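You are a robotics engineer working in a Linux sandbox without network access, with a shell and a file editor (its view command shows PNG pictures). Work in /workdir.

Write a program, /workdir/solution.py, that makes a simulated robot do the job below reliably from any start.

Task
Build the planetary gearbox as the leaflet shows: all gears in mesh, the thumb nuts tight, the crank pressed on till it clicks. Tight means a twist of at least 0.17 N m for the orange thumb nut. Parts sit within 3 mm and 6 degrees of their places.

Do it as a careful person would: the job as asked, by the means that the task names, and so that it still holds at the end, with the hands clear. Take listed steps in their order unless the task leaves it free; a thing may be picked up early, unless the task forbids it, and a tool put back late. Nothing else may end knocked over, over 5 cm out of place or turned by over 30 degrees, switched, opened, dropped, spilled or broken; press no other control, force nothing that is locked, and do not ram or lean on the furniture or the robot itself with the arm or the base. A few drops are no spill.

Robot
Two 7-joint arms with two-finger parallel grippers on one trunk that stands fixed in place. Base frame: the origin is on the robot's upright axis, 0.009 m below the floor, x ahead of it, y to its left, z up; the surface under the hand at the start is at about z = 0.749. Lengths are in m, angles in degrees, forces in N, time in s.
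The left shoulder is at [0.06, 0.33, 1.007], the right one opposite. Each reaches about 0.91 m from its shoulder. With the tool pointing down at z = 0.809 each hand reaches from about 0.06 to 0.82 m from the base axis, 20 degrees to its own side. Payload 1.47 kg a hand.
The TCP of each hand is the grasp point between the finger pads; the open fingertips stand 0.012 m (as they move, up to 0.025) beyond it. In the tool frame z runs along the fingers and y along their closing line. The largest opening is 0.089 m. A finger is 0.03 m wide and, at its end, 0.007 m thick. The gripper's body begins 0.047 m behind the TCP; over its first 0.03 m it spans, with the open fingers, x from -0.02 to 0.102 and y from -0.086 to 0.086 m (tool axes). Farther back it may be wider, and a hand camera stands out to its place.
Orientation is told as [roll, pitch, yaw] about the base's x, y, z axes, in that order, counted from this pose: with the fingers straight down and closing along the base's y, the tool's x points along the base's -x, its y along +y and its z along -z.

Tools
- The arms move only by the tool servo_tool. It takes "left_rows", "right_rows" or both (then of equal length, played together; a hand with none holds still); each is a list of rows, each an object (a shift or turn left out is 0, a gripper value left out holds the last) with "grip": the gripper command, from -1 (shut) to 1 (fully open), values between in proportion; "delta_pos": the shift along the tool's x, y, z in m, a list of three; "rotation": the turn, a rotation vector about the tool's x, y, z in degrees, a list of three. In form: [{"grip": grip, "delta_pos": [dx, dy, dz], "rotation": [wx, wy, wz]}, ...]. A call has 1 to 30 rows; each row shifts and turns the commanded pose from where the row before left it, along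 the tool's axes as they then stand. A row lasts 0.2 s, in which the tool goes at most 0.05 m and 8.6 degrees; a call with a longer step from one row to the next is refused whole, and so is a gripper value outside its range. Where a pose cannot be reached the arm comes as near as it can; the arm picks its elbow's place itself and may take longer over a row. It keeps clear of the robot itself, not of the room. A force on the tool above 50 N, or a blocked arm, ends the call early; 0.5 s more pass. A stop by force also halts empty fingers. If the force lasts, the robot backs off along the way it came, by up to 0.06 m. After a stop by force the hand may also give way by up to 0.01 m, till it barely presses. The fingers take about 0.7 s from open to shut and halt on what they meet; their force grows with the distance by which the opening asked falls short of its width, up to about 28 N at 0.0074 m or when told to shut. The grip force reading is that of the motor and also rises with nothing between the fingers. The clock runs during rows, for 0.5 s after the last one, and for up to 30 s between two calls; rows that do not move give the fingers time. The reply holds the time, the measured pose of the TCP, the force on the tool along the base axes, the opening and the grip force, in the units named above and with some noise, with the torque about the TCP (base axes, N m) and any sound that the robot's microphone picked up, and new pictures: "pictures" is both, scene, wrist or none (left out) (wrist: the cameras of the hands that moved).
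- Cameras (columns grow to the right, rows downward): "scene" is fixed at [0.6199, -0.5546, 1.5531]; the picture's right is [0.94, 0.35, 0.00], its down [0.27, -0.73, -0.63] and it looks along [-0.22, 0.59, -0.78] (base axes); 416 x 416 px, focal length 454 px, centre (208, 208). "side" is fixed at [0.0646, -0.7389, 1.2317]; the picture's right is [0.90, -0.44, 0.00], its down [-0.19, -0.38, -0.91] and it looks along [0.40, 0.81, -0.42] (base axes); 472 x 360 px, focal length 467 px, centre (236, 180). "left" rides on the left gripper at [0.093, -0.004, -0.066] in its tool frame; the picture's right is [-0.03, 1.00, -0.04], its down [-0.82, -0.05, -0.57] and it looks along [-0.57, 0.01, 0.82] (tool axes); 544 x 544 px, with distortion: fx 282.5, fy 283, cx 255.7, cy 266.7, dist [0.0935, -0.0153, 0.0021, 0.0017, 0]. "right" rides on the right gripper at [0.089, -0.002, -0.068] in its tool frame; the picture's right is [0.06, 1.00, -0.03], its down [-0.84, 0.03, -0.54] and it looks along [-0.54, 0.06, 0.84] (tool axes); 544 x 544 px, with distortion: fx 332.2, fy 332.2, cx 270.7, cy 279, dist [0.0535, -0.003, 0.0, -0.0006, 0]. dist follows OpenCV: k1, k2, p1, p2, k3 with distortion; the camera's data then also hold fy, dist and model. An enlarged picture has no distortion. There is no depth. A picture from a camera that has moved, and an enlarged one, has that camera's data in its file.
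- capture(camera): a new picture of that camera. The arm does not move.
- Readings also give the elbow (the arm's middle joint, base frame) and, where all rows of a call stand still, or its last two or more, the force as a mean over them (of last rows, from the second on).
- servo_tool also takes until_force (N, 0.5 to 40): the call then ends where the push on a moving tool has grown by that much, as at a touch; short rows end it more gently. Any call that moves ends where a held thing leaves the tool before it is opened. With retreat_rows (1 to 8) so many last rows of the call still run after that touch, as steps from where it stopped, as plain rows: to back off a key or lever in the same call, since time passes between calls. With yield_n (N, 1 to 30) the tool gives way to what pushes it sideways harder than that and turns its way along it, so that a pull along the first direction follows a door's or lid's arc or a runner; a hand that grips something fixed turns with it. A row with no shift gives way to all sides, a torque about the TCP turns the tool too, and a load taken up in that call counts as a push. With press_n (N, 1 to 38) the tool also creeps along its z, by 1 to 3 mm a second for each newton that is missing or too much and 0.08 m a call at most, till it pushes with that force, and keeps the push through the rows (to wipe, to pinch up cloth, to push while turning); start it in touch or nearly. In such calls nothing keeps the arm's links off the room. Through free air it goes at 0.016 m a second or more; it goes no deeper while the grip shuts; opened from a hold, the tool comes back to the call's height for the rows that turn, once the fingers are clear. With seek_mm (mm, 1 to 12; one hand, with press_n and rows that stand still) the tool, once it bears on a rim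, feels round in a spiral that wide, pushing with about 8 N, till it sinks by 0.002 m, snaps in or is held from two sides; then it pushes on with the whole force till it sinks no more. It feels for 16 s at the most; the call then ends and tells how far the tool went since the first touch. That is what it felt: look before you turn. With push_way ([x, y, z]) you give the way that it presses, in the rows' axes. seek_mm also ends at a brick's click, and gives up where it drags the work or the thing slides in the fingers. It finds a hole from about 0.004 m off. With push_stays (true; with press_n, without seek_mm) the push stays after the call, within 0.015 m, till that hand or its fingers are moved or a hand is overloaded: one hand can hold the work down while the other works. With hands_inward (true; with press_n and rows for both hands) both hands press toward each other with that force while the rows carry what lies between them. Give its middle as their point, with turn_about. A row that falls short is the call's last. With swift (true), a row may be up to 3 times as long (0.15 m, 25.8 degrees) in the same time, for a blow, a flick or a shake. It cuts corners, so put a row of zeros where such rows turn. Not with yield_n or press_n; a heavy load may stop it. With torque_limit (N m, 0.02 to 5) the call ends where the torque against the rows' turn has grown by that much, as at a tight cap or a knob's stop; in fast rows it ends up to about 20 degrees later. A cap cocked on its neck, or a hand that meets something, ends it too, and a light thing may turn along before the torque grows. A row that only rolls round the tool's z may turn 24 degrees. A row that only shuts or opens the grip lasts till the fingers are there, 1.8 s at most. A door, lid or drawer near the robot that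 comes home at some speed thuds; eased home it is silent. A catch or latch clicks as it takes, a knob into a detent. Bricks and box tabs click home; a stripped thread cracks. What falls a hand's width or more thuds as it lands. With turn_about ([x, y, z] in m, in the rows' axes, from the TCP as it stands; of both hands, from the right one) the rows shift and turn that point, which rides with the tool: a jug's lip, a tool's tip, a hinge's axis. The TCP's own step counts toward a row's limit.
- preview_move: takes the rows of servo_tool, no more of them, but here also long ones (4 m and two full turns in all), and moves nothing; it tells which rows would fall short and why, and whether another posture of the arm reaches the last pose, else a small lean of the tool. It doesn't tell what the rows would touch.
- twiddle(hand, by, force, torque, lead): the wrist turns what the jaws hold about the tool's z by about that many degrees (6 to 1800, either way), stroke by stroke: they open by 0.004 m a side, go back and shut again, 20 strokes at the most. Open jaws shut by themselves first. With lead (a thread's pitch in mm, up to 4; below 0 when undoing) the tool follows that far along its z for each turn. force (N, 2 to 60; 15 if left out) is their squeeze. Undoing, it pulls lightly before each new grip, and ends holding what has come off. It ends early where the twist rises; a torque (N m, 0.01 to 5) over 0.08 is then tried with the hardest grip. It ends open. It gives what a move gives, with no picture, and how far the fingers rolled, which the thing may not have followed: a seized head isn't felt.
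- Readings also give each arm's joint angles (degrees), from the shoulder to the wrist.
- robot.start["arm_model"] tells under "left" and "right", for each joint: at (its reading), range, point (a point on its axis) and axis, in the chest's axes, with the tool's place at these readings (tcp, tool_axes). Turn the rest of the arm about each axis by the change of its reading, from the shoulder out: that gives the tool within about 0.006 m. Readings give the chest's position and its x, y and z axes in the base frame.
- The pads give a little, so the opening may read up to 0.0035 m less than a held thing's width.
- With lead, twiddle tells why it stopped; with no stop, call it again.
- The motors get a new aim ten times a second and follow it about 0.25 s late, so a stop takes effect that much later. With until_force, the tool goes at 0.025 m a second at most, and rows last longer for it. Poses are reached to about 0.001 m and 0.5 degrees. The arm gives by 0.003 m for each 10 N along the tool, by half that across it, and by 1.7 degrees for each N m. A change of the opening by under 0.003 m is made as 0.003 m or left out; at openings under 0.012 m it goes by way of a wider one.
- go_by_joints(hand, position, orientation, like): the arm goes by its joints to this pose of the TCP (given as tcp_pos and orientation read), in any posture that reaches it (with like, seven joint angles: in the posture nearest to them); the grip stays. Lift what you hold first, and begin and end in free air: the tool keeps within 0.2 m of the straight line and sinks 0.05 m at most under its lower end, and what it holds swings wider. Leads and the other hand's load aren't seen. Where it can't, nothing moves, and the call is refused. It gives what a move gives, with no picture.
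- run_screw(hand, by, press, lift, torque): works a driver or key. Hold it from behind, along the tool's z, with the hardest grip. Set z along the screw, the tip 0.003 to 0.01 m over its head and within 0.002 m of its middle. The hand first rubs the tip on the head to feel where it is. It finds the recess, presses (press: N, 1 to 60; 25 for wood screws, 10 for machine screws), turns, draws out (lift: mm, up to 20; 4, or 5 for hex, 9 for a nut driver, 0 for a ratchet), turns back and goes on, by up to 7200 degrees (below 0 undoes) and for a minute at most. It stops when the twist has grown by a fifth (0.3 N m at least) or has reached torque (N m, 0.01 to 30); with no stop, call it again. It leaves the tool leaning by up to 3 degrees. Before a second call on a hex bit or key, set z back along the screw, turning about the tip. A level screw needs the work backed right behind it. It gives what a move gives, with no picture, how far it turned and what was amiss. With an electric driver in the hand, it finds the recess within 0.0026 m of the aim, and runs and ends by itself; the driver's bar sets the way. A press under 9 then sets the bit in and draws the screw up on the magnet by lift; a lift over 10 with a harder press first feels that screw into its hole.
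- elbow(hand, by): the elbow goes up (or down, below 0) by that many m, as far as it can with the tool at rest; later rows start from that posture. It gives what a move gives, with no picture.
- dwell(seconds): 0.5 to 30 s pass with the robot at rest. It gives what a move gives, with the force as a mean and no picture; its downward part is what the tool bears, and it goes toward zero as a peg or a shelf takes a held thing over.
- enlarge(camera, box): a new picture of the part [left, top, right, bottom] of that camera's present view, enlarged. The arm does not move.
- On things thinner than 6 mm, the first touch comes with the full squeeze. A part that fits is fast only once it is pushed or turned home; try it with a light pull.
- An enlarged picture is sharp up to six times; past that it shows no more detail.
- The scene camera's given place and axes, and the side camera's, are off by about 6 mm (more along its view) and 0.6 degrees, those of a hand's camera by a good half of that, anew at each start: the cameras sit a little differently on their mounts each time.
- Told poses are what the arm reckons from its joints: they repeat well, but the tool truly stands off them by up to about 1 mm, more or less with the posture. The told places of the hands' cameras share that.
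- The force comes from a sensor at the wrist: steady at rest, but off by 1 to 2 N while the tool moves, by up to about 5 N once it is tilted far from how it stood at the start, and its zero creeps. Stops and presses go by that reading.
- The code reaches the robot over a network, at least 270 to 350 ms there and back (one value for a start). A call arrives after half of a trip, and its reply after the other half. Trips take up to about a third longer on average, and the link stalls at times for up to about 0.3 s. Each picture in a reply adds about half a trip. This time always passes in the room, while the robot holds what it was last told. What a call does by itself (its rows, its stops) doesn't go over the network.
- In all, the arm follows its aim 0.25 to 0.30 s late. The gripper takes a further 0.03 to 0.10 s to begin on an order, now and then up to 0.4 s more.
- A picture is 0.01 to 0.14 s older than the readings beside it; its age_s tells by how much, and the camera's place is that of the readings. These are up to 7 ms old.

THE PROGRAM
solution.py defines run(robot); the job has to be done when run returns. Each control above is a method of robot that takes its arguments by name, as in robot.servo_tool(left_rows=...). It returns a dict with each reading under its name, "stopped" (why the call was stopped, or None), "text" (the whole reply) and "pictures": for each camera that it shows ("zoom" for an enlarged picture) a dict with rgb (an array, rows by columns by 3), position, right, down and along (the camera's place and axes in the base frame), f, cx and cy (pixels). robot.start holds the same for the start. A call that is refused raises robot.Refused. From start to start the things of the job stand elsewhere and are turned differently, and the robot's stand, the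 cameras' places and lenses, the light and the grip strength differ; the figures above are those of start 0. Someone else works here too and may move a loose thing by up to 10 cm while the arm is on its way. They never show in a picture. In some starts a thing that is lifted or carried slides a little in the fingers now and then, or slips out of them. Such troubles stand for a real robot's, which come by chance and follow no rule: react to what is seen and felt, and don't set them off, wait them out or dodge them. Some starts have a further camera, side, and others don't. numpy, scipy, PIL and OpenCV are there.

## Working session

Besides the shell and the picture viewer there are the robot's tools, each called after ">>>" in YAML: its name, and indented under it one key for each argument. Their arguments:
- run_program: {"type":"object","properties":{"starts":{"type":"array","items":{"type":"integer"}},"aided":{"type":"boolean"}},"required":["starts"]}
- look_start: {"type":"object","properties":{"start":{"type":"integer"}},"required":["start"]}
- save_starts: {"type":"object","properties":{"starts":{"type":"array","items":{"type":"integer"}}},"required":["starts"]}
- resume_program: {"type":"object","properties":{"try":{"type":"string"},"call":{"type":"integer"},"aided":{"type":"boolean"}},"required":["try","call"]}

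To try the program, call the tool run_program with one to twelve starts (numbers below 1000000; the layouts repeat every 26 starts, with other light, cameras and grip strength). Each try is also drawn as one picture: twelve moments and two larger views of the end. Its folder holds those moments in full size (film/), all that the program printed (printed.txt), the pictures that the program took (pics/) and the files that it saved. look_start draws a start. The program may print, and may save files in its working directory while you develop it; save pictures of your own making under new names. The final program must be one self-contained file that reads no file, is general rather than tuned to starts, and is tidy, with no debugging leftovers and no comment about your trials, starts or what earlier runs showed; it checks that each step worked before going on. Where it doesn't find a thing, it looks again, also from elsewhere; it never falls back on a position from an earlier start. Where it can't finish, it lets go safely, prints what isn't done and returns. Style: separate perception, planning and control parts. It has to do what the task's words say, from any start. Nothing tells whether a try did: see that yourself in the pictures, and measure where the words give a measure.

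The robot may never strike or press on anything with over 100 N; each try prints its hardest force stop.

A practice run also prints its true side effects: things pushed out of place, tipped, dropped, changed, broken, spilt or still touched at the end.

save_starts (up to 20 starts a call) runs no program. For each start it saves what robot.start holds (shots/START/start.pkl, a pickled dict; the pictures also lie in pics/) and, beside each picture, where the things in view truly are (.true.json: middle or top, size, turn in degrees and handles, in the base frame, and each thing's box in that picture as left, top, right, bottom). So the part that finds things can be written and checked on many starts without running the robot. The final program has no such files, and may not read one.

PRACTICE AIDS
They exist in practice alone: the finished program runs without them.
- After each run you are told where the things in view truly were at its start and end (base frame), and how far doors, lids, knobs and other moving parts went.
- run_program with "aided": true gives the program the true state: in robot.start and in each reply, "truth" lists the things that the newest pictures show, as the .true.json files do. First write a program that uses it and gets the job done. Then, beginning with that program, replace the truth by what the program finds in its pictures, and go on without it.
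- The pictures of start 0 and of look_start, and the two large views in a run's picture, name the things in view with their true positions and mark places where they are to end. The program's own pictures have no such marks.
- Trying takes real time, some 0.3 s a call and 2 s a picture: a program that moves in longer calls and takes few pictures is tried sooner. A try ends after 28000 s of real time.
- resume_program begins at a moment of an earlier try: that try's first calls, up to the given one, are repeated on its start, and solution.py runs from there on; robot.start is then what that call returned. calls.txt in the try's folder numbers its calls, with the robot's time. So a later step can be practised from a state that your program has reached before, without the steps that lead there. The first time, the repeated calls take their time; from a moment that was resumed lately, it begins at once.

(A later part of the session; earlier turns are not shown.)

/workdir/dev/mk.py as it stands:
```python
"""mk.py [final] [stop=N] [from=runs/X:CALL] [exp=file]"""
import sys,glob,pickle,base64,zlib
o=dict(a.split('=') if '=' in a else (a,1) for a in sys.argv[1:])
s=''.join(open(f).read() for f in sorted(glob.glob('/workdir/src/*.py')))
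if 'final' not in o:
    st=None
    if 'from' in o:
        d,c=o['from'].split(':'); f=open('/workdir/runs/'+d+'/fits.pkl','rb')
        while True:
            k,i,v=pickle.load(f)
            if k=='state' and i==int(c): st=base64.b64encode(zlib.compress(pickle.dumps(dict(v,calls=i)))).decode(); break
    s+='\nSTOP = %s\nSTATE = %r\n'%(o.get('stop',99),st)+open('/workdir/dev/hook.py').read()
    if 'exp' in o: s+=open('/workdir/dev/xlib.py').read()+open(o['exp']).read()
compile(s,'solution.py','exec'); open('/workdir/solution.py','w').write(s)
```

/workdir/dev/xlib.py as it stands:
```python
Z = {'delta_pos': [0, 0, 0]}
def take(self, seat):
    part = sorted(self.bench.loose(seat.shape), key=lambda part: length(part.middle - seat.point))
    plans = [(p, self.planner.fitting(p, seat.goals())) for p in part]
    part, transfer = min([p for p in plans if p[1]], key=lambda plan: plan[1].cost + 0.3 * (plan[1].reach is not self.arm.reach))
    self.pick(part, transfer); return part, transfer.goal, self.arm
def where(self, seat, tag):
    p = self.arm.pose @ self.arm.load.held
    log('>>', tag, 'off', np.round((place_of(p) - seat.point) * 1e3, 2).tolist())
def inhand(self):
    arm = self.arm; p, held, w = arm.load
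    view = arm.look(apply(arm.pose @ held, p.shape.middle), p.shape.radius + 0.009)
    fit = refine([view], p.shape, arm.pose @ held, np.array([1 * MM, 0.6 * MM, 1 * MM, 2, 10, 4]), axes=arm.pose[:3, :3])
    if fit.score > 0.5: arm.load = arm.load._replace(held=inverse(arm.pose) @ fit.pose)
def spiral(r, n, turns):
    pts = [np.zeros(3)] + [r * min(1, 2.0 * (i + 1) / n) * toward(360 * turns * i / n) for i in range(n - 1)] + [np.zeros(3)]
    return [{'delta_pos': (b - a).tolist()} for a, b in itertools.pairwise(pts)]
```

>>> run_program:
  starts: [53,77,64,15,58,12,93,73,85,4,11,60]

```text
start 53: the program ran to its end; ended at 41 s after 16 calls; force stops 0; side effects: none; picture: runs/047_start53/film.png
truly, at the start (base frame, m): gearbox base middle [0.605, -0.124, 0.774], turned -91.0 degrees; red bearing middle [0.432, -0.039, 0.74], turned -72.0 degrees; red bearing middle [0.468, -0.128, 0.74], turned -9.0 degrees; red bearing middle [0.793, -0.15, 0.74], turned 159.0 degrees; red bearing middle [0.497, -0.268, 0.74], turned -10.0 degrees; red bearing middle [0.433, -0.093, 0.74], turned 83.0 degrees; planet carrier middle [0.717, 0.058, 0.746], turned -149.0 degrees; ring gear middle [0.456, 0.123, 0.748], turned 154.0 degrees; planet gear middle [0.72, 0.186, 0.749], turned -49.0 degrees; planet gear middle [0.797, -0.233, 0.749], turned 70.0 degrees; planet gear middle [0.585, 0.059, 0.749], turned -94.0 degrees; sun gear middle [0.653, -0.441, 0.764], turned 177.0 degrees; three-armed bridge middle [0.615, -0.295, 0.741], turned -95.0 degrees; white spacer middle [0.621, 0.147, 0.745], turned 10.0 degrees; white spacer middle [0.462, -0.485, 0.745], turned 162.0 degrees; white spacer middle [0.478, -0.356, 0.745], turned 179.0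 degrees
truly, at the end (base frame, m): gearbox base middle [0.605, -0.124, 0.774], turned -91.0 degrees; red bearing middle [0.432, -0.039, 0.74], turned -72.0 degrees; red bearing middle [0.468, -0.128, 0.74], turned -9.0 degrees; red bearing middle [0.793, -0.15, 0.74], turned 159.0 degrees; red bearing middle [0.497, -0.268, 0.74], turned -10.0 degrees; red bearing middle [0.433, -0.093, 0.74], turned 83.0 degrees; planet carrier middle [0.717, 0.058, 0.746], turned -149.0 degrees; ring gear middle [0.456, 0.123, 0.748], turned 154.0 degrees; planet gear middle [0.72, 0.186, 0.749], turned -49.0 degrees; planet gear middle [0.797, -0.233, 0.749], turned 70.0 degrees; planet gear middle [0.585, 0.059, 0.749], turned -94.0 degrees; sun gear middle [0.653, -0.441, 0.764], turned 177.0 degrees; three-armed bridge middle [0.615, -0.295, 0.741], turned -95.0 degrees; white spacer middle [0.621, 0.147, 0.745], turned 10.0 degrees; white spacer middle [0.462, -0.485, 0.745], turned 162.0 degrees; white spacer middle [0.478, -0.356, 0.745], turned 179.0 degrees
OK 16 [[-12, -36, -15, 122, -9, 93, -55], [-12, -36, -15, 122, -9, 93, -55]]

start 77: the program ran to its end; ended at 40 s after 16 calls; force stops 0; side effects: none; picture: runs/047_start77/film.png
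truly, at the start (base frame, m): gearbox base middle [0.554, -0.041, 0.768], turned -92.0 degrees; red bearing middle [0.33, 0.046, 0.734], turned -69.0 degrees; red bearing middle [0.482, 0.084, 0.734], turned -103.0 degrees; red bearing middle [0.408, -0.084, 0.734], turned 156.0 degrees; red bearing middle [0.412, -0.382, 0.734], turned -84.0 degrees; red bearing middle [0.723, -0.056, 0.734], turned 24.0 degrees; planet carrier middle [0.616, 0.118, 0.74], turned -54.0 degrees; ring gear middle [0.461, 0.169, 0.743], turned -87.0 degrees; planet gear middle [0.615, 0.294, 0.743], turned 123.0 degrees; planet gear middle [0.435, 0.051, 0.743], turned 0.0 degrees; planet gear middle [0.494, -0.419, 0.743], turned -80.0 degrees; sun gear middle [0.724, -0.003, 0.759], turned 151.0 degrees; three-armed bridge middle [0.564, -0.275, 0.735], turned -88.0 degrees; white spacer middle [0.366, -0.09, 0.74], turned -135.0 degrees; white spacer middle [0.408, -0.228, 0.74], turned 120.0 degrees; white spacer middle [0.375, -0.331, 0.74], turned 139.0 degrees
truly, at the end (base frame, m): gearbox base middle [0.554, -0.041, 0.768], turned -92.0 degrees; red bearing middle [0.33, 0.046, 0.734], turned -69.0 degrees; red bearing middle [0.482, 0.084, 0.734], turned -103.0 degrees; red bearing middle [0.408, -0.084, 0.734], turned 156.0 degrees; red bearing middle [0.412, -0.382, 0.734], turned -84.0 degrees; red bearing middle [0.723, -0.056, 0.734], turned 24.0 degrees; planet carrier middle [0.616, 0.118, 0.74], turned -54.0 degrees; ring gear middle [0.461, 0.169, 0.743], turned -87.0 degrees; planet gear middle [0.615, 0.294, 0.743], turned 123.0 degrees; planet gear middle [0.435, 0.051, 0.743], turned 0.0 degrees; planet gear middle [0.494, -0.419, 0.743], turned -80.0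 degrees; sun gear middle [0.724, -0.003, 0.759], turned 151.0 degrees; three-armed bridge middle [0.564, -0.275, 0.735], turned -88.0 degrees; white spacer middle [0.366, -0.09, 0.74], turned -135.0 degrees; white spacer middle [0.408, -0.228, 0.74], turned 120.0 degrees; white spacer middle [0.375, -0.331, 0.74], turned 139.0 degrees
OK 16 [[3, -39, -24, 122, -15, 95, -47], [-12, -36, -15, 122, -8, 93, -56]]

start 64: the program ran to its end; ended at 42 s after 16 calls; force stops 0; side effects: none; picture: runs/047_start64/film.png
truly, at the start (base frame, m): gearbox base middle [0.613, -0.004, 0.787], turned -110.0 degrees; red bearing middle [0.481, 0.268, 0.753], turned 114.0 degrees; red bearing middle [0.494, 0.0, 0.753], turned 51.0 degrees; red bearing middle [0.428, 0.009, 0.753], turned -39.0 degrees; red bearing middle [0.357, -0.265, 0.753], turned -54.0 degrees; red bearing middle [0.758, -0.161, 0.753], turned -19.0 degrees; planet carrier middle [0.704, 0.131, 0.758], turned 116.0 degrees; ring gear middle [0.59, 0.213, 0.761], turned 153.0 degrees; planet gear middle [0.724, 0.261, 0.762], turned -132.0 degrees; planet gear middle [0.736, -0.071, 0.762], turned 9.0 degrees; planet gear middle [0.858, 0.176, 0.762], turned -96.0 degrees; sun gear middle [0.714, -0.133, 0.777], turned -101.0 degrees; three-armed bridge middle [0.517, -0.255, 0.754], turned -130.0 degrees; white spacer middle [0.471, 0.115, 0.758], turned 1.0 degrees; white spacer middle [0.596, -0.145, 0.758], turned -76.0 degrees; white spacer middle [0.419, -0.224, 0.758], turned -24.0 degrees
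truly, at the end (base frame, m): gearbox base middle [0.613, -0.004, 0.787], turned -110.0 degrees; red bearing middle [0.481, 0.268, 0.753], turned 114.0 degrees; red bearing middle [0.494, 0.0, 0.753], turned 51.0 degrees; red bearing middle [0.428, 0.009, 0.753], turned -39.0 degrees; red bearing middle [0.357, -0.265, 0.753], turned -54.0 degrees; red bearing middle [0.758, -0.161, 0.753], turned -19.0 degrees; planet carrier middle [0.704, 0.131, 0.758], turned 116.0 degrees; ring gear middle [0.59, 0.213, 0.761], turned 153.0 degrees; planet gear middle [0.724, 0.261, 0.762], turned -132.0 degrees; planet gear middle [0.736, -0.071, 0.762], turned 9.0 degrees; planet gear middle [0.858, 0.176, 0.762], turned -96.0 degrees; sun gear middle [0.714, -0.133, 0.777], turned -101.0 degrees; three-armed bridge middle [0.517, -0.255, 0.754], turned -130.0 degrees; white spacer middle [0.471, 0.115, 0.758], turned 1.0 degrees; white spacer middle [0.596, -0.145, 0.758], turned -76.0 degrees; white spacer middle [0.419, -0.224, 0.758], turned -24.0 degrees
OK 16 [[-2, -38, -21, 122, -13, 94, -50], [-13, -36, -15, 122, -8, 93, -55]]

start 15: the program ran to its end; ended at 40 s after 14 calls; force stops 0; side effects: none; picture: runs/047_start15/film.png
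truly, at the start (base frame, m): gearbox base middle [0.495, -0.021, 0.778], turned -109.0 degrees; red bearing middle [0.324, -0.248, 0.744], turned 16.0 degrees; red bearing middle [0.383, 0.17, 0.744], turned 86.0 degrees; red bearing middle [0.335, 0.194, 0.744], turned -5.0 degrees; red bearing middle [0.626, -0.199, 0.744], turned 84.0 degrees; red bearing middle [0.339, -0.353, 0.744], turned -146.0 degrees; planet carrier middle [0.629, 0.132, 0.749], turned 63.0 degrees; ring gear middle [0.437, 0.275, 0.752], turned -121.0 degrees; planet gear middle [0.667, 0.263, 0.753], turned -65.0 degrees; planet gear middle [0.669, -0.002, 0.753], turned -21.0 degrees; planet gear middle [0.54, 0.271, 0.753], turned 2.0 degrees; sun gear middle [0.635, -0.34, 0.768], turned 82.0 degrees; three-armed bridge middle [0.508, -0.282, 0.745], turned -77.0 degrees; white spacer middle [0.323, 0.03, 0.749], turned -3.0 degrees; white spacer middle [0.6, -0.249, 0.749], turned 9.0 degrees; white spacer middle [0.324, -0.173, 0.749], turned 25.0 degrees
truly, at the end (base frame, m): gearbox base middle [0.495, -0.021, 0.778], turned -109.0 degrees; red bearing middle [0.324, -0.248, 0.744], turned 16.0 degrees; red bearing middle [0.383, 0.17, 0.744], turned 86.0 degrees; red bearing middle [0.335, 0.194, 0.744], turned -5.0 degrees; red bearing middle [0.626, -0.199, 0.744], turned 84.0 degrees; red bearing middle [0.339, -0.353, 0.744], turned -146.0 degrees; planet carrier middle [0.629, 0.132, 0.749], turned 63.0 degrees; ring gear middle [0.437, 0.275, 0.752], turned -121.0 degrees; planet gear middle [0.667, 0.263, 0.753], turned -65.0 degrees; planet gear middle [0.669, -0.002, 0.753], turned -21.0 degrees; planet gear middle [0.54, 0.271, 0.753], turned 2.0 degrees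; sun gear middle [0.635, -0.34, 0.768], turned 82.0 degrees; three-armed bridge middle [0.508, -0.282, 0.745], turned -77.0 degrees; white spacer middle [0.323, 0.03, 0.749], turned -3.0 degrees; white spacer middle [0.6, -0.249, 0.749], turned 9.0 degrees; white spacer middle [0.324, -0.173, 0.749], turned 25.0 degrees
OK 14 [[-11, -36, -16, 122, -9, 93, -54], [32, -51, -36, 120, -28, 103, -30]]

start 58: the program ran to its end; ended at 39 s after 14 calls; force stops 0; side effects: none; picture: runs/047_start58/film.png
truly, at the start (base frame, m): gearbox base middle [0.696, 0.086, 0.771], turned -81.0 degrees; red bearing middle [0.488, 0.104, 0.737], turned 105.0 degrees; red bearing middle [0.542, -0.069, 0.737], turned 154.0 degrees; red bearing middle [0.529, 0.163, 0.737], turned 175.0 degrees; red bearing middle [0.701, -0.382, 0.737], turned -62.0 degrees; red bearing middle [0.6, 0.179, 0.737], turned -140.0 degrees; planet carrier middle [0.661, 0.311, 0.743], turned 140.0 degrees; ring gear middle [0.551, 0.283, 0.746], turned -76.0 degrees; planet gear middle [0.453, 0.367, 0.746], turned -5.0 degrees; planet gear middle [0.619, 0.398, 0.746], turned -88.0 degrees; planet gear middle [0.817, 0.386, 0.746], turned 151.0 degrees; sun gear middle [0.744, -0.303, 0.762], turned -98.0 degrees; three-armed bridge middle [0.712, -0.134, 0.739], turned -81.0 degrees; white spacer middle [0.516, -0.221, 0.743], turned 13.0 degrees; white spacer middle [0.805, -0.078, 0.743], turned 170.0 degrees; white spacer middle [0.506, -0.141, 0.743], turned -11.0 degrees
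truly, at the end (base frame, m): gearbox base middle [0.696, 0.086, 0.771], turned -81.0 degrees; red bearing middle [0.488, 0.104, 0.737], turned 105.0 degrees; red bearing middle [0.542, -0.069, 0.737], turned 154.0 degrees; red bearing middle [0.529, 0.163, 0.737], turned 175.0 degrees; red bearing middle [0.701, -0.382, 0.737], turned -62.0 degrees; red bearing middle [0.6, 0.179, 0.737], turned -140.0 degrees; planet carrier middle [0.661, 0.311, 0.743], turned 140.0 degrees; ring gear middle [0.551, 0.283, 0.746], turned -76.0 degrees; planet gear middle [0.453, 0.367, 0.746], turned -5.0 degrees; planet gear middle [0.619, 0.398, 0.746], turned -88.0 degrees; planet gear middle [0.817, 0.386, 0.746], turned 151.0 degrees; sun gear middle [0.744, -0.303, 0.762], turned -98.0 degrees; three-armed bridge middle [0.712, -0.134, 0.739], turned -81.0 degrees; white spacer middle [0.516, -0.221, 0.743], turned 13.0 degrees; white spacer middle [0.805, -0.078, 0.743], turned 170.0 degrees; white spacer middle [0.506, -0.141, 0.743], turned -11.0 degrees
OK 14 [[-1, -38, -22, 122, -13, 94, -50], [28, -49, -35, 121, -26, 101, -33]]

start 12: the program ran to its end; ended at 40 s after 14 calls; force stops 0; side effects: none; picture: runs/047_start12/film.png
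truly, at the start (base frame, m): gearbox base middle [0.613, -0.004, 0.785], turned -110.0 degrees; red bearing middle [0.481, 0.268, 0.751], turned 114.0 degrees; red bearing middle [0.494, 0.0, 0.751], turned 51.0 degrees; red bearing middle [0.428, 0.009, 0.751], turned -39.0 degrees; red bearing middle [0.357, -0.265, 0.751], turned -54.0 degrees; red bearing middle [0.758, -0.161, 0.751], turned -19.0 degrees; planet carrier middle [0.704, 0.131, 0.757], turned 116.0 degrees; ring gear middle [0.59, 0.213, 0.76], turned 153.0 degrees; planet gear middle [0.724, 0.261, 0.76], turned -132.0 degrees; planet gear middle [0.736, -0.071, 0.76], turned 9.0 degrees; planet gear middle [0.858, 0.176, 0.76], turned -96.0 degrees; sun gear middle [0.714, -0.133, 0.776], turned -101.0 degrees; three-armed bridge middle [0.517, -0.255, 0.752], turned -130.0 degrees; white spacer middle [0.471, 0.115, 0.757], turned 1.0 degrees; white spacer middle [0.596, -0.145, 0.757], turned -76.0 degrees; white spacer middle [0.419, -0.224, 0.757], turned -24.0 degrees
truly, at the end (base frame, m): gearbox base middle [0.613, -0.004, 0.785], turned -110.0 degrees; red bearing middle [0.481, 0.268, 0.751], turned 114.0 degrees; red bearing middle [0.494, 0.0, 0.751], turned 51.0 degrees; red bearing middle [0.428, 0.009, 0.751], turned -39.0 degrees; red bearing middle [0.357, -0.265, 0.751], turned -54.0 degrees; red bearing middle [0.758, -0.161, 0.751], turned -19.0 degrees; planet carrier middle [0.704, 0.131, 0.757], turned 116.0 degrees; ring gear middle [0.59, 0.213, 0.76], turned 153.0 degrees; planet gear middle [0.724, 0.261, 0.76], turned -132.0 degrees; planet gear middle [0.736, -0.071, 0.76], turned 9.0 degrees; planet gear middle [0.858, 0.176, 0.76], turned -96.0 degrees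; sun gear middle [0.714, -0.133, 0.776], turned -101.0 degrees; three-armed bridge middle [0.517, -0.255, 0.752], turned -130.0 degrees; white spacer middle [0.471, 0.115, 0.757], turned 1.0 degrees; white spacer middle [0.596, -0.145, 0.757], turned -76.0 degrees; white spacer middle [0.419, -0.224, 0.757], turned -24.0 degrees
OK 14 [[0, -38, -22, 122, -14, 94, -49], [22, -46, -33, 121, -23, 99, -36]]

start 93: the program ran to its end; ended at 41 s after 14 calls; force stops 0; side effects: none; picture: runs/047_start93/film.png
truly, at the start (base frame, m): gearbox base middle [0.495, -0.021, 0.771], turned -109.0 degrees; red bearing middle [0.324, -0.248, 0.737], turned 16.0 degrees; red bearing middle [0.383, 0.17, 0.737], turned 86.0 degrees; red bearing middle [0.335, 0.194, 0.737], turned -5.0 degrees; red bearing middle [0.626, -0.199, 0.737], turned 84.0 degrees; red bearing middle [0.339, -0.353, 0.737], turned -146.0 degrees; planet carrier middle [0.629, 0.132, 0.743], turned 63.0 degrees; ring gear middle [0.437, 0.275, 0.745], turned -121.0 degrees; planet gear middle [0.667, 0.263, 0.746], turned -65.0 degrees; planet gear middle [0.669, -0.002, 0.746], turned -21.0 degrees; planet gear middle [0.54, 0.271, 0.746], turned 2.0 degrees; sun gear middle [0.635, -0.34, 0.761], turned 82.0 degrees; three-armed bridge middle [0.508, -0.282, 0.738], turned -77.0 degrees; white spacer middle [0.323, 0.03, 0.742], turned -3.0 degrees; white spacer middle [0.6, -0.249, 0.742], turned 9.0 degrees; white spacer middle [0.324, -0.173, 0.742], turned 25.0 degrees
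truly, at the end (base frame, m): gearbox base middle [0.495, -0.021, 0.771], turned -109.0 degrees; red bearing middle [0.324, -0.248, 0.737], turned 16.0 degrees; red bearing middle [0.383, 0.17, 0.737], turned 86.0 degrees; red bearing middle [0.335, 0.194, 0.737], turned -5.0 degrees; red bearing middle [0.626, -0.199, 0.737], turned 84.0 degrees; red bearing middle [0.339, -0.353, 0.737], turned -146.0 degrees; planet carrier middle [0.629, 0.132, 0.743], turned 63.0 degrees; ring gear middle [0.437, 0.275, 0.745], turned -121.0 degrees; planet gear middle [0.667, 0.263, 0.746], turned -65.0 degrees; planet gear middle [0.669, -0.002, 0.746], turned -21.0 degrees; planet gear middle [0.54, 0.271, 0.746], turned 2.0 degrees; sun gear middle [0.635, -0.34, 0.761], turned 82.0 degrees; three-armed bridge middle [0.508, -0.282, 0.738], turned -77.0 degrees; white spacer middle [0.323, 0.03, 0.742], turned -3.0 degrees; white spacer middle [0.6, -0.249, 0.742], turned 9.0 degrees; white spacer middle [0.324, -0.173, 0.742], turned 25.0 degrees
OK 14 [[-21, -35, -10, 123, -6, 92, -59], [21, -46, -33, 121, -23, 99, -37]]

start 73: the program ran to its end; ended at 41 s after 14 calls; force stops 0; side effects: none; picture: runs/047_start73/film.png
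truly, at the start (base frame, m): gearbox base middle [0.545, 0.206, 0.786], turned -97.0 degrees; red bearing middle [0.557, 0.398, 0.752], turned -10.0 degrees; red bearing middle [0.456, 0.36, 0.752], turned 125.0 degrees; red bearing middle [0.397, 0.126, 0.752], turned 59.0 degrees; red bearing middle [0.324, 0.003, 0.752], turned -24.0 degrees; red bearing middle [0.388, -0.17, 0.752], turned 174.0 degrees; planet carrier middle [0.647, 0.333, 0.758], turned -55.0 degrees; ring gear middle [0.446, 0.46, 0.761], turned 82.0 degrees; planet gear middle [0.569, -0.213, 0.761], turned -121.0 degrees; planet gear middle [0.693, 0.197, 0.761], turned 154.0 degrees; planet gear middle [0.62, 0.011, 0.761], turned -143.0 degrees; sun gear middle [0.659, 0.1, 0.777], turned -159.0 degrees; three-armed bridge middle [0.459, 0.021, 0.754], turned -105.0 degrees; white spacer middle [0.582, 0.47, 0.758], turned 51.0 degrees; white spacer middle [0.375, 0.207, 0.758], turned -22.0 degrees; white spacer middle [0.671, 0.506, 0.758], turned -107.0 degrees
truly, at the end (base frame, m): gearbox base middle [0.545, 0.206, 0.786], turned -97.0 degrees; red bearing middle [0.557, 0.398, 0.752], turned -10.0 degrees; red bearing middle [0.456, 0.36, 0.752], turned 125.0 degrees; red bearing middle [0.397, 0.126, 0.752], turned 59.0 degrees; red bearing middle [0.324, 0.003, 0.752], turned -24.0 degrees; red bearing middle [0.388, -0.17, 0.752], turned 174.0 degrees; planet carrier middle [0.647, 0.333, 0.758], turned -55.0 degrees; ring gear middle [0.446, 0.46, 0.761], turned 82.0 degrees; planet gear middle [0.569, -0.213, 0.761], turned -121.0 degrees; planet gear middle [0.693, 0.197, 0.761], turned 154.0 degrees; planet gear middle [0.62, 0.011, 0.761], turned -143.0 degrees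; sun gear middle [0.659, 0.1, 0.777], turned -159.0 degrees; three-armed bridge middle [0.459, 0.021, 0.754], turned -105.0 degrees; white spacer middle [0.582, 0.47, 0.758], turned 51.0 degrees; white spacer middle [0.375, 0.207, 0.758], turned -22.0 degrees; white spacer middle [0.671, 0.506, 0.758], turned -107.0 degrees
OK 14 [[23, -47, -34, 121, -24, 100, -36], [11, -42, -28, 122, -18, 96, -43]]

start 85: the program ran to its end; ended at 39 s after 14 calls; force stops 0; side effects: none; picture: runs/047_start85/film.png
truly, at the start (base frame, m): gearbox base middle [0.581, 0.065, 0.786], turned -85.0 degrees; red bearing middle [0.651, 0.178, 0.752], turned 120.0 degrees; red bearing middle [0.419, 0.16, 0.752], turned -158.0 degrees; red bearing middle [0.444, 0.031, 0.752], turned 0.0 degrees; red bearing middle [0.415, 0.303, 0.752], turned -5.0 degrees; red bearing middle [0.447, 0.112, 0.752], turned -21.0 degrees; planet carrier middle [0.687, 0.26, 0.758], turned -96.0 degrees; ring gear middle [0.53, 0.301, 0.76], turned -115.0 degrees; planet gear middle [0.417, 0.371, 0.761], turned 168.0 degrees; planet gear middle [0.714, 0.374, 0.761], turned -160.0 degrees; planet gear middle [0.866, 0.292, 0.761], turned -114.0 degrees; sun gear middle [0.766, 0.103, 0.776], turned 174.0 degrees; three-armed bridge middle [0.526, -0.127, 0.753], turned -151.0 degrees; white spacer middle [0.39, -0.076, 0.757], turned -122.0 degrees; white spacer middle [0.35, -0.17, 0.757], turned -8.0 degrees; white spacer middle [0.39, 0.08, 0.757], turned 43.0 degrees
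truly, at the end (base frame, m): gearbox base middle [0.581, 0.065, 0.786], turned -85.0 degrees; red bearing middle [0.651, 0.178, 0.752], turned 120.0 degrees; red bearing middle [0.419, 0.16, 0.752], turned -158.0 degrees; red bearing middle [0.444, 0.031, 0.752], turned 0.0 degrees; red bearing middle [0.415, 0.303, 0.752], turned -5.0 degrees; red bearing middle [0.447, 0.112, 0.752], turned -21.0 degrees; planet carrier middle [0.687, 0.26, 0.758], turned -96.0 degrees; ring gear middle [0.53, 0.301, 0.76], turned -115.0 degrees; planet gear middle [0.417, 0.371, 0.761], turned 168.0 degrees; planet gear middle [0.714, 0.374, 0.761], turned -160.0 degrees; planet gear middle [0.866, 0.292, 0.761], turned -114.0 degrees; sun gear middle [0.766, 0.103, 0.776], turned 174.0 degrees; three-armed bridge middle [0.526, -0.127, 0.753], turned -151.0 degrees; white spacer middle [0.39, -0.076, 0.757], turned -122.0 degrees; white spacer middle [0.35, -0.17, 0.757], turned -8.0 degrees; white spacer middle [0.39, 0.08, 0.757], turned 43.0 degrees
OK 14 [[23, -47, -34, 121, -24, 100, -36], [11, -42, -28, 122, -18, 96, -43]]

start 4: the program ran to its end; ended at 43 s after 15 calls; force stops 0; side effects: none; picture: runs/047_start4/film.png
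truly, at the start (base frame, m): gearbox base middle [0.423, -0.065, 0.781], turned -101.0 degrees; red bearing middle [0.571, 0.125, 0.747], turned -105.0 degrees; red bearing middle [0.474, -0.225, 0.747], turned -174.0 degrees; red bearing middle [0.31, -0.119, 0.747], turned -66.0 degrees; red bearing middle [0.577, -0.186, 0.747], turned -87.0 degrees; red bearing middle [0.526, -0.239, 0.747], turned -134.0 degrees; planet carrier middle [0.48, 0.109, 0.752], turned -55.0 degrees; ring gear middle [0.323, 0.129, 0.755], turned -101.0 degrees; planet gear middle [0.528, -0.378, 0.756], turned 102.0 degrees; planet gear middle [0.46, 0.223, 0.756], turned -79.0 degrees; planet gear middle [0.66, 0.232, 0.756], turned -42.0 degrees; sun gear middle [0.284, -0.024, 0.771], turned 24.0 degrees; three-armed bridge middle [0.441, -0.324, 0.748], turned -69.0 degrees; white spacer middle [0.348, 0.262, 0.752], turned 25.0 degrees; white spacer middle [0.693, -0.357, 0.752], turned 125.0 degrees; white spacer middle [0.249, -0.165, 0.752], turned 134.0 degrees
truly, at the end (base frame, m): gearbox base middle [0.423, -0.065, 0.781], turned -101.0 degrees; red bearing middle [0.571, 0.125, 0.747], turned -105.0 degrees; red bearing middle [0.474, -0.225, 0.747], turned -174.0 degrees; red bearing middle [0.31, -0.119, 0.747], turned -66.0 degrees; red bearing middle [0.577, -0.186, 0.747], turned -87.0 degrees; red bearing middle [0.526, -0.239, 0.747], turned -134.0 degrees; planet carrier middle [0.48, 0.109, 0.752], turned -55.0 degrees; ring gear middle [0.323, 0.129, 0.755], turned -101.0 degrees; planet gear middle [0.528, -0.378, 0.756], turned 102.0 degrees; planet gear middle [0.46, 0.223, 0.756], turned -79.0 degrees; planet gear middle [0.66, 0.232, 0.756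], turned -42.0 degrees; sun gear middle [0.284, -0.024, 0.771], turned 24.0 degrees; three-armed bridge middle [0.441, -0.324, 0.748], turned -69.0 degrees; white spacer middle [0.348, 0.262, 0.752], turned 25.0 degrees; white spacer middle [0.693, -0.357, 0.752], turned 125.0 degrees; white spacer middle [0.249, -0.165, 0.752], turned 134.0 degrees
OK 15 [[-17, -35, -12, 122, -7, 93, -57], [-14, -36, -14, 122, -8, 93, -56]]

start 11: the program ran to its end; ended at 41 s after 15 calls; force stops 0; side effects: none; picture: runs/047_start11/film.png
truly, at the start (base frame, m): gearbox base middle [0.514, -0.178, 0.784], turned -93.0 degrees; red bearing middle [0.335, -0.089, 0.75], turned 17.0 degrees; red bearing middle [0.643, -0.069, 0.75], turned 51.0 degrees; red bearing middle [0.307, -0.391, 0.75], turned 85.0 degrees; red bearing middle [0.605, -0.417, 0.75], turned 21.0 degrees; red bearing middle [0.651, -0.212, 0.75], turned -129.0 degrees; planet carrier middle [0.589, -0.036, 0.756], turned -22.0 degrees; ring gear middle [0.429, 0.027, 0.759], turned 52.0 degrees; planet gear middle [0.479, 0.15, 0.759], turned 173.0 degrees; planet gear middle [0.287, -0.525, 0.759], turned 141.0 degrees; planet gear middle [0.31, -0.599, 0.759], turned 43.0 degrees; sun gear middle [0.31, -0.243, 0.775], turned 45.0 degrees; three-armed bridge middle [0.42, -0.473, 0.751], turned -117.0 degrees; white spacer middle [0.66, 0.12, 0.756], turned 39.0 degrees; white spacer middle [0.628, -0.523, 0.756], turned 83.0 degrees; white spacer middle [0.791, -0.111, 0.756], turned 88.0 degrees
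truly, at the end (base frame, m): gearbox base middle [0.514, -0.178, 0.784], turned -93.0 degrees; red bearing middle [0.335, -0.089, 0.75], turned 17.0 degrees; red bearing middle [0.643, -0.069, 0.75], turned 51.0 degrees; red bearing middle [0.307, -0.391, 0.75], turned 85.0 degrees; red bearing middle [0.605, -0.417, 0.75], turned 21.0 degrees; red bearing middle [0.651, -0.212, 0.75], turned -129.0 degrees; planet carrier middle [0.589, -0.036, 0.756], turned -22.0 degrees; ring gear middle [0.429, 0.027, 0.759], turned 52.0 degrees; planet gear middle [0.479, 0.15, 0.759], turned 173.0 degrees; planet gear middle [0.287, -0.525, 0.759], turned 141.0 degrees; planet gear middle [0.31, -0.599, 0.759], turned 43.0 degrees; sun gear middle [0.31, -0.243, 0.775], turned 45.0 degrees; three-armed bridge middle [0.42, -0.473, 0.751], turned -117.0 degrees; white spacer middle [0.66, 0.12, 0.756], turned 39.0 degrees; white spacer middle [0.628, -0.523, 0.756], turned 83.0 degrees; white spacer middle [0.791, -0.111, 0.756], turned 88.0 degrees
OK 15 [[-4, -38, -20, 122, -12, 94, -51], [-5, -38, -20, 122, -12, 93, -51]]

start 60: the program ran to its end; ended at 39 s after 14 calls; force stops 0; side effects: none; picture: runs/047_start60/film.png
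truly, at the start (base frame, m): gearbox base middle [0.599, -0.064, 0.772], turned 87.0 degrees; red bearing middle [0.346, 0.178, 0.738], turned 96.0 degrees; red bearing middle [0.352, 0.137, 0.738], turned -65.0 degrees; red bearing middle [0.33, -0.326, 0.738], turned -53.0 degrees; red bearing middle [0.597, 0.115, 0.738], turned -21.0 degrees; red bearing middle [0.384, -0.433, 0.738], turned 12.0 degrees; planet carrier middle [0.353, 0.01, 0.744], turned 43.0 degrees; ring gear middle [0.462, 0.204, 0.747], turned -110.0 degrees; planet gear middle [0.622, 0.202, 0.747], turned -15.0 degrees; planet gear middle [0.641, -0.44, 0.747], turned -101.0 degrees; planet gear middle [0.475, -0.378, 0.747], turned 21.0 degrees; sun gear middle [0.624, -0.254, 0.763], turned 10.0 degrees; three-armed bridge middle [0.469, -0.256, 0.739], turned -95.0 degrees; white spacer middle [0.436, -0.021, 0.744], turned 146.0 degrees; white spacer middle [0.602, 0.245, 0.744], turned 11.0 degrees; white spacer middle [0.509, 0.273, 0.744], turned -77.0 degrees
truly, at the end (base frame, m): gearbox base middle [0.599, -0.064, 0.772], turned 87.0 degrees; red bearing middle [0.346, 0.178, 0.738], turned 96.0 degrees; red bearing middle [0.352, 0.137, 0.738], turned -65.0 degrees; red bearing middle [0.33, -0.326, 0.738], turned -53.0 degrees; red bearing middle [0.597, 0.115, 0.738], turned -21.0 degrees; red bearing middle [0.384, -0.433, 0.738], turned 12.0 degrees; planet carrier middle [0.353, 0.01, 0.744], turned 43.0 degrees; ring gear middle [0.462, 0.204, 0.747], turned -110.0 degrees; planet gear middle [0.622, 0.202, 0.747], turned -15.0 degrees; planet gear middle [0.641, -0.44, 0.747], turned -101.0 degrees; planet gear middle [0.475, -0.378, 0.747], turned 21.0 degrees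; sun gear middle [0.624, -0.254, 0.763], turned 10.0 degrees; three-armed bridge middle [0.469, -0.256, 0.739], turned -95.0 degrees; white spacer middle [0.436, -0.021, 0.744], turned 146.0 degrees; white spacer middle [0.602, 0.245, 0.744], turned 11.0 degrees; white spacer middle [0.509, 0.273, 0.744], turned -77.0 degrees
OK 14 [[-21, -35, -10, 122, -5, 92, -59], [22, -46, -33, 121, -24, 99, -36]]
```

```bash
cd /workdir && python3 dev/mk.py
```

```text
(no output)
```

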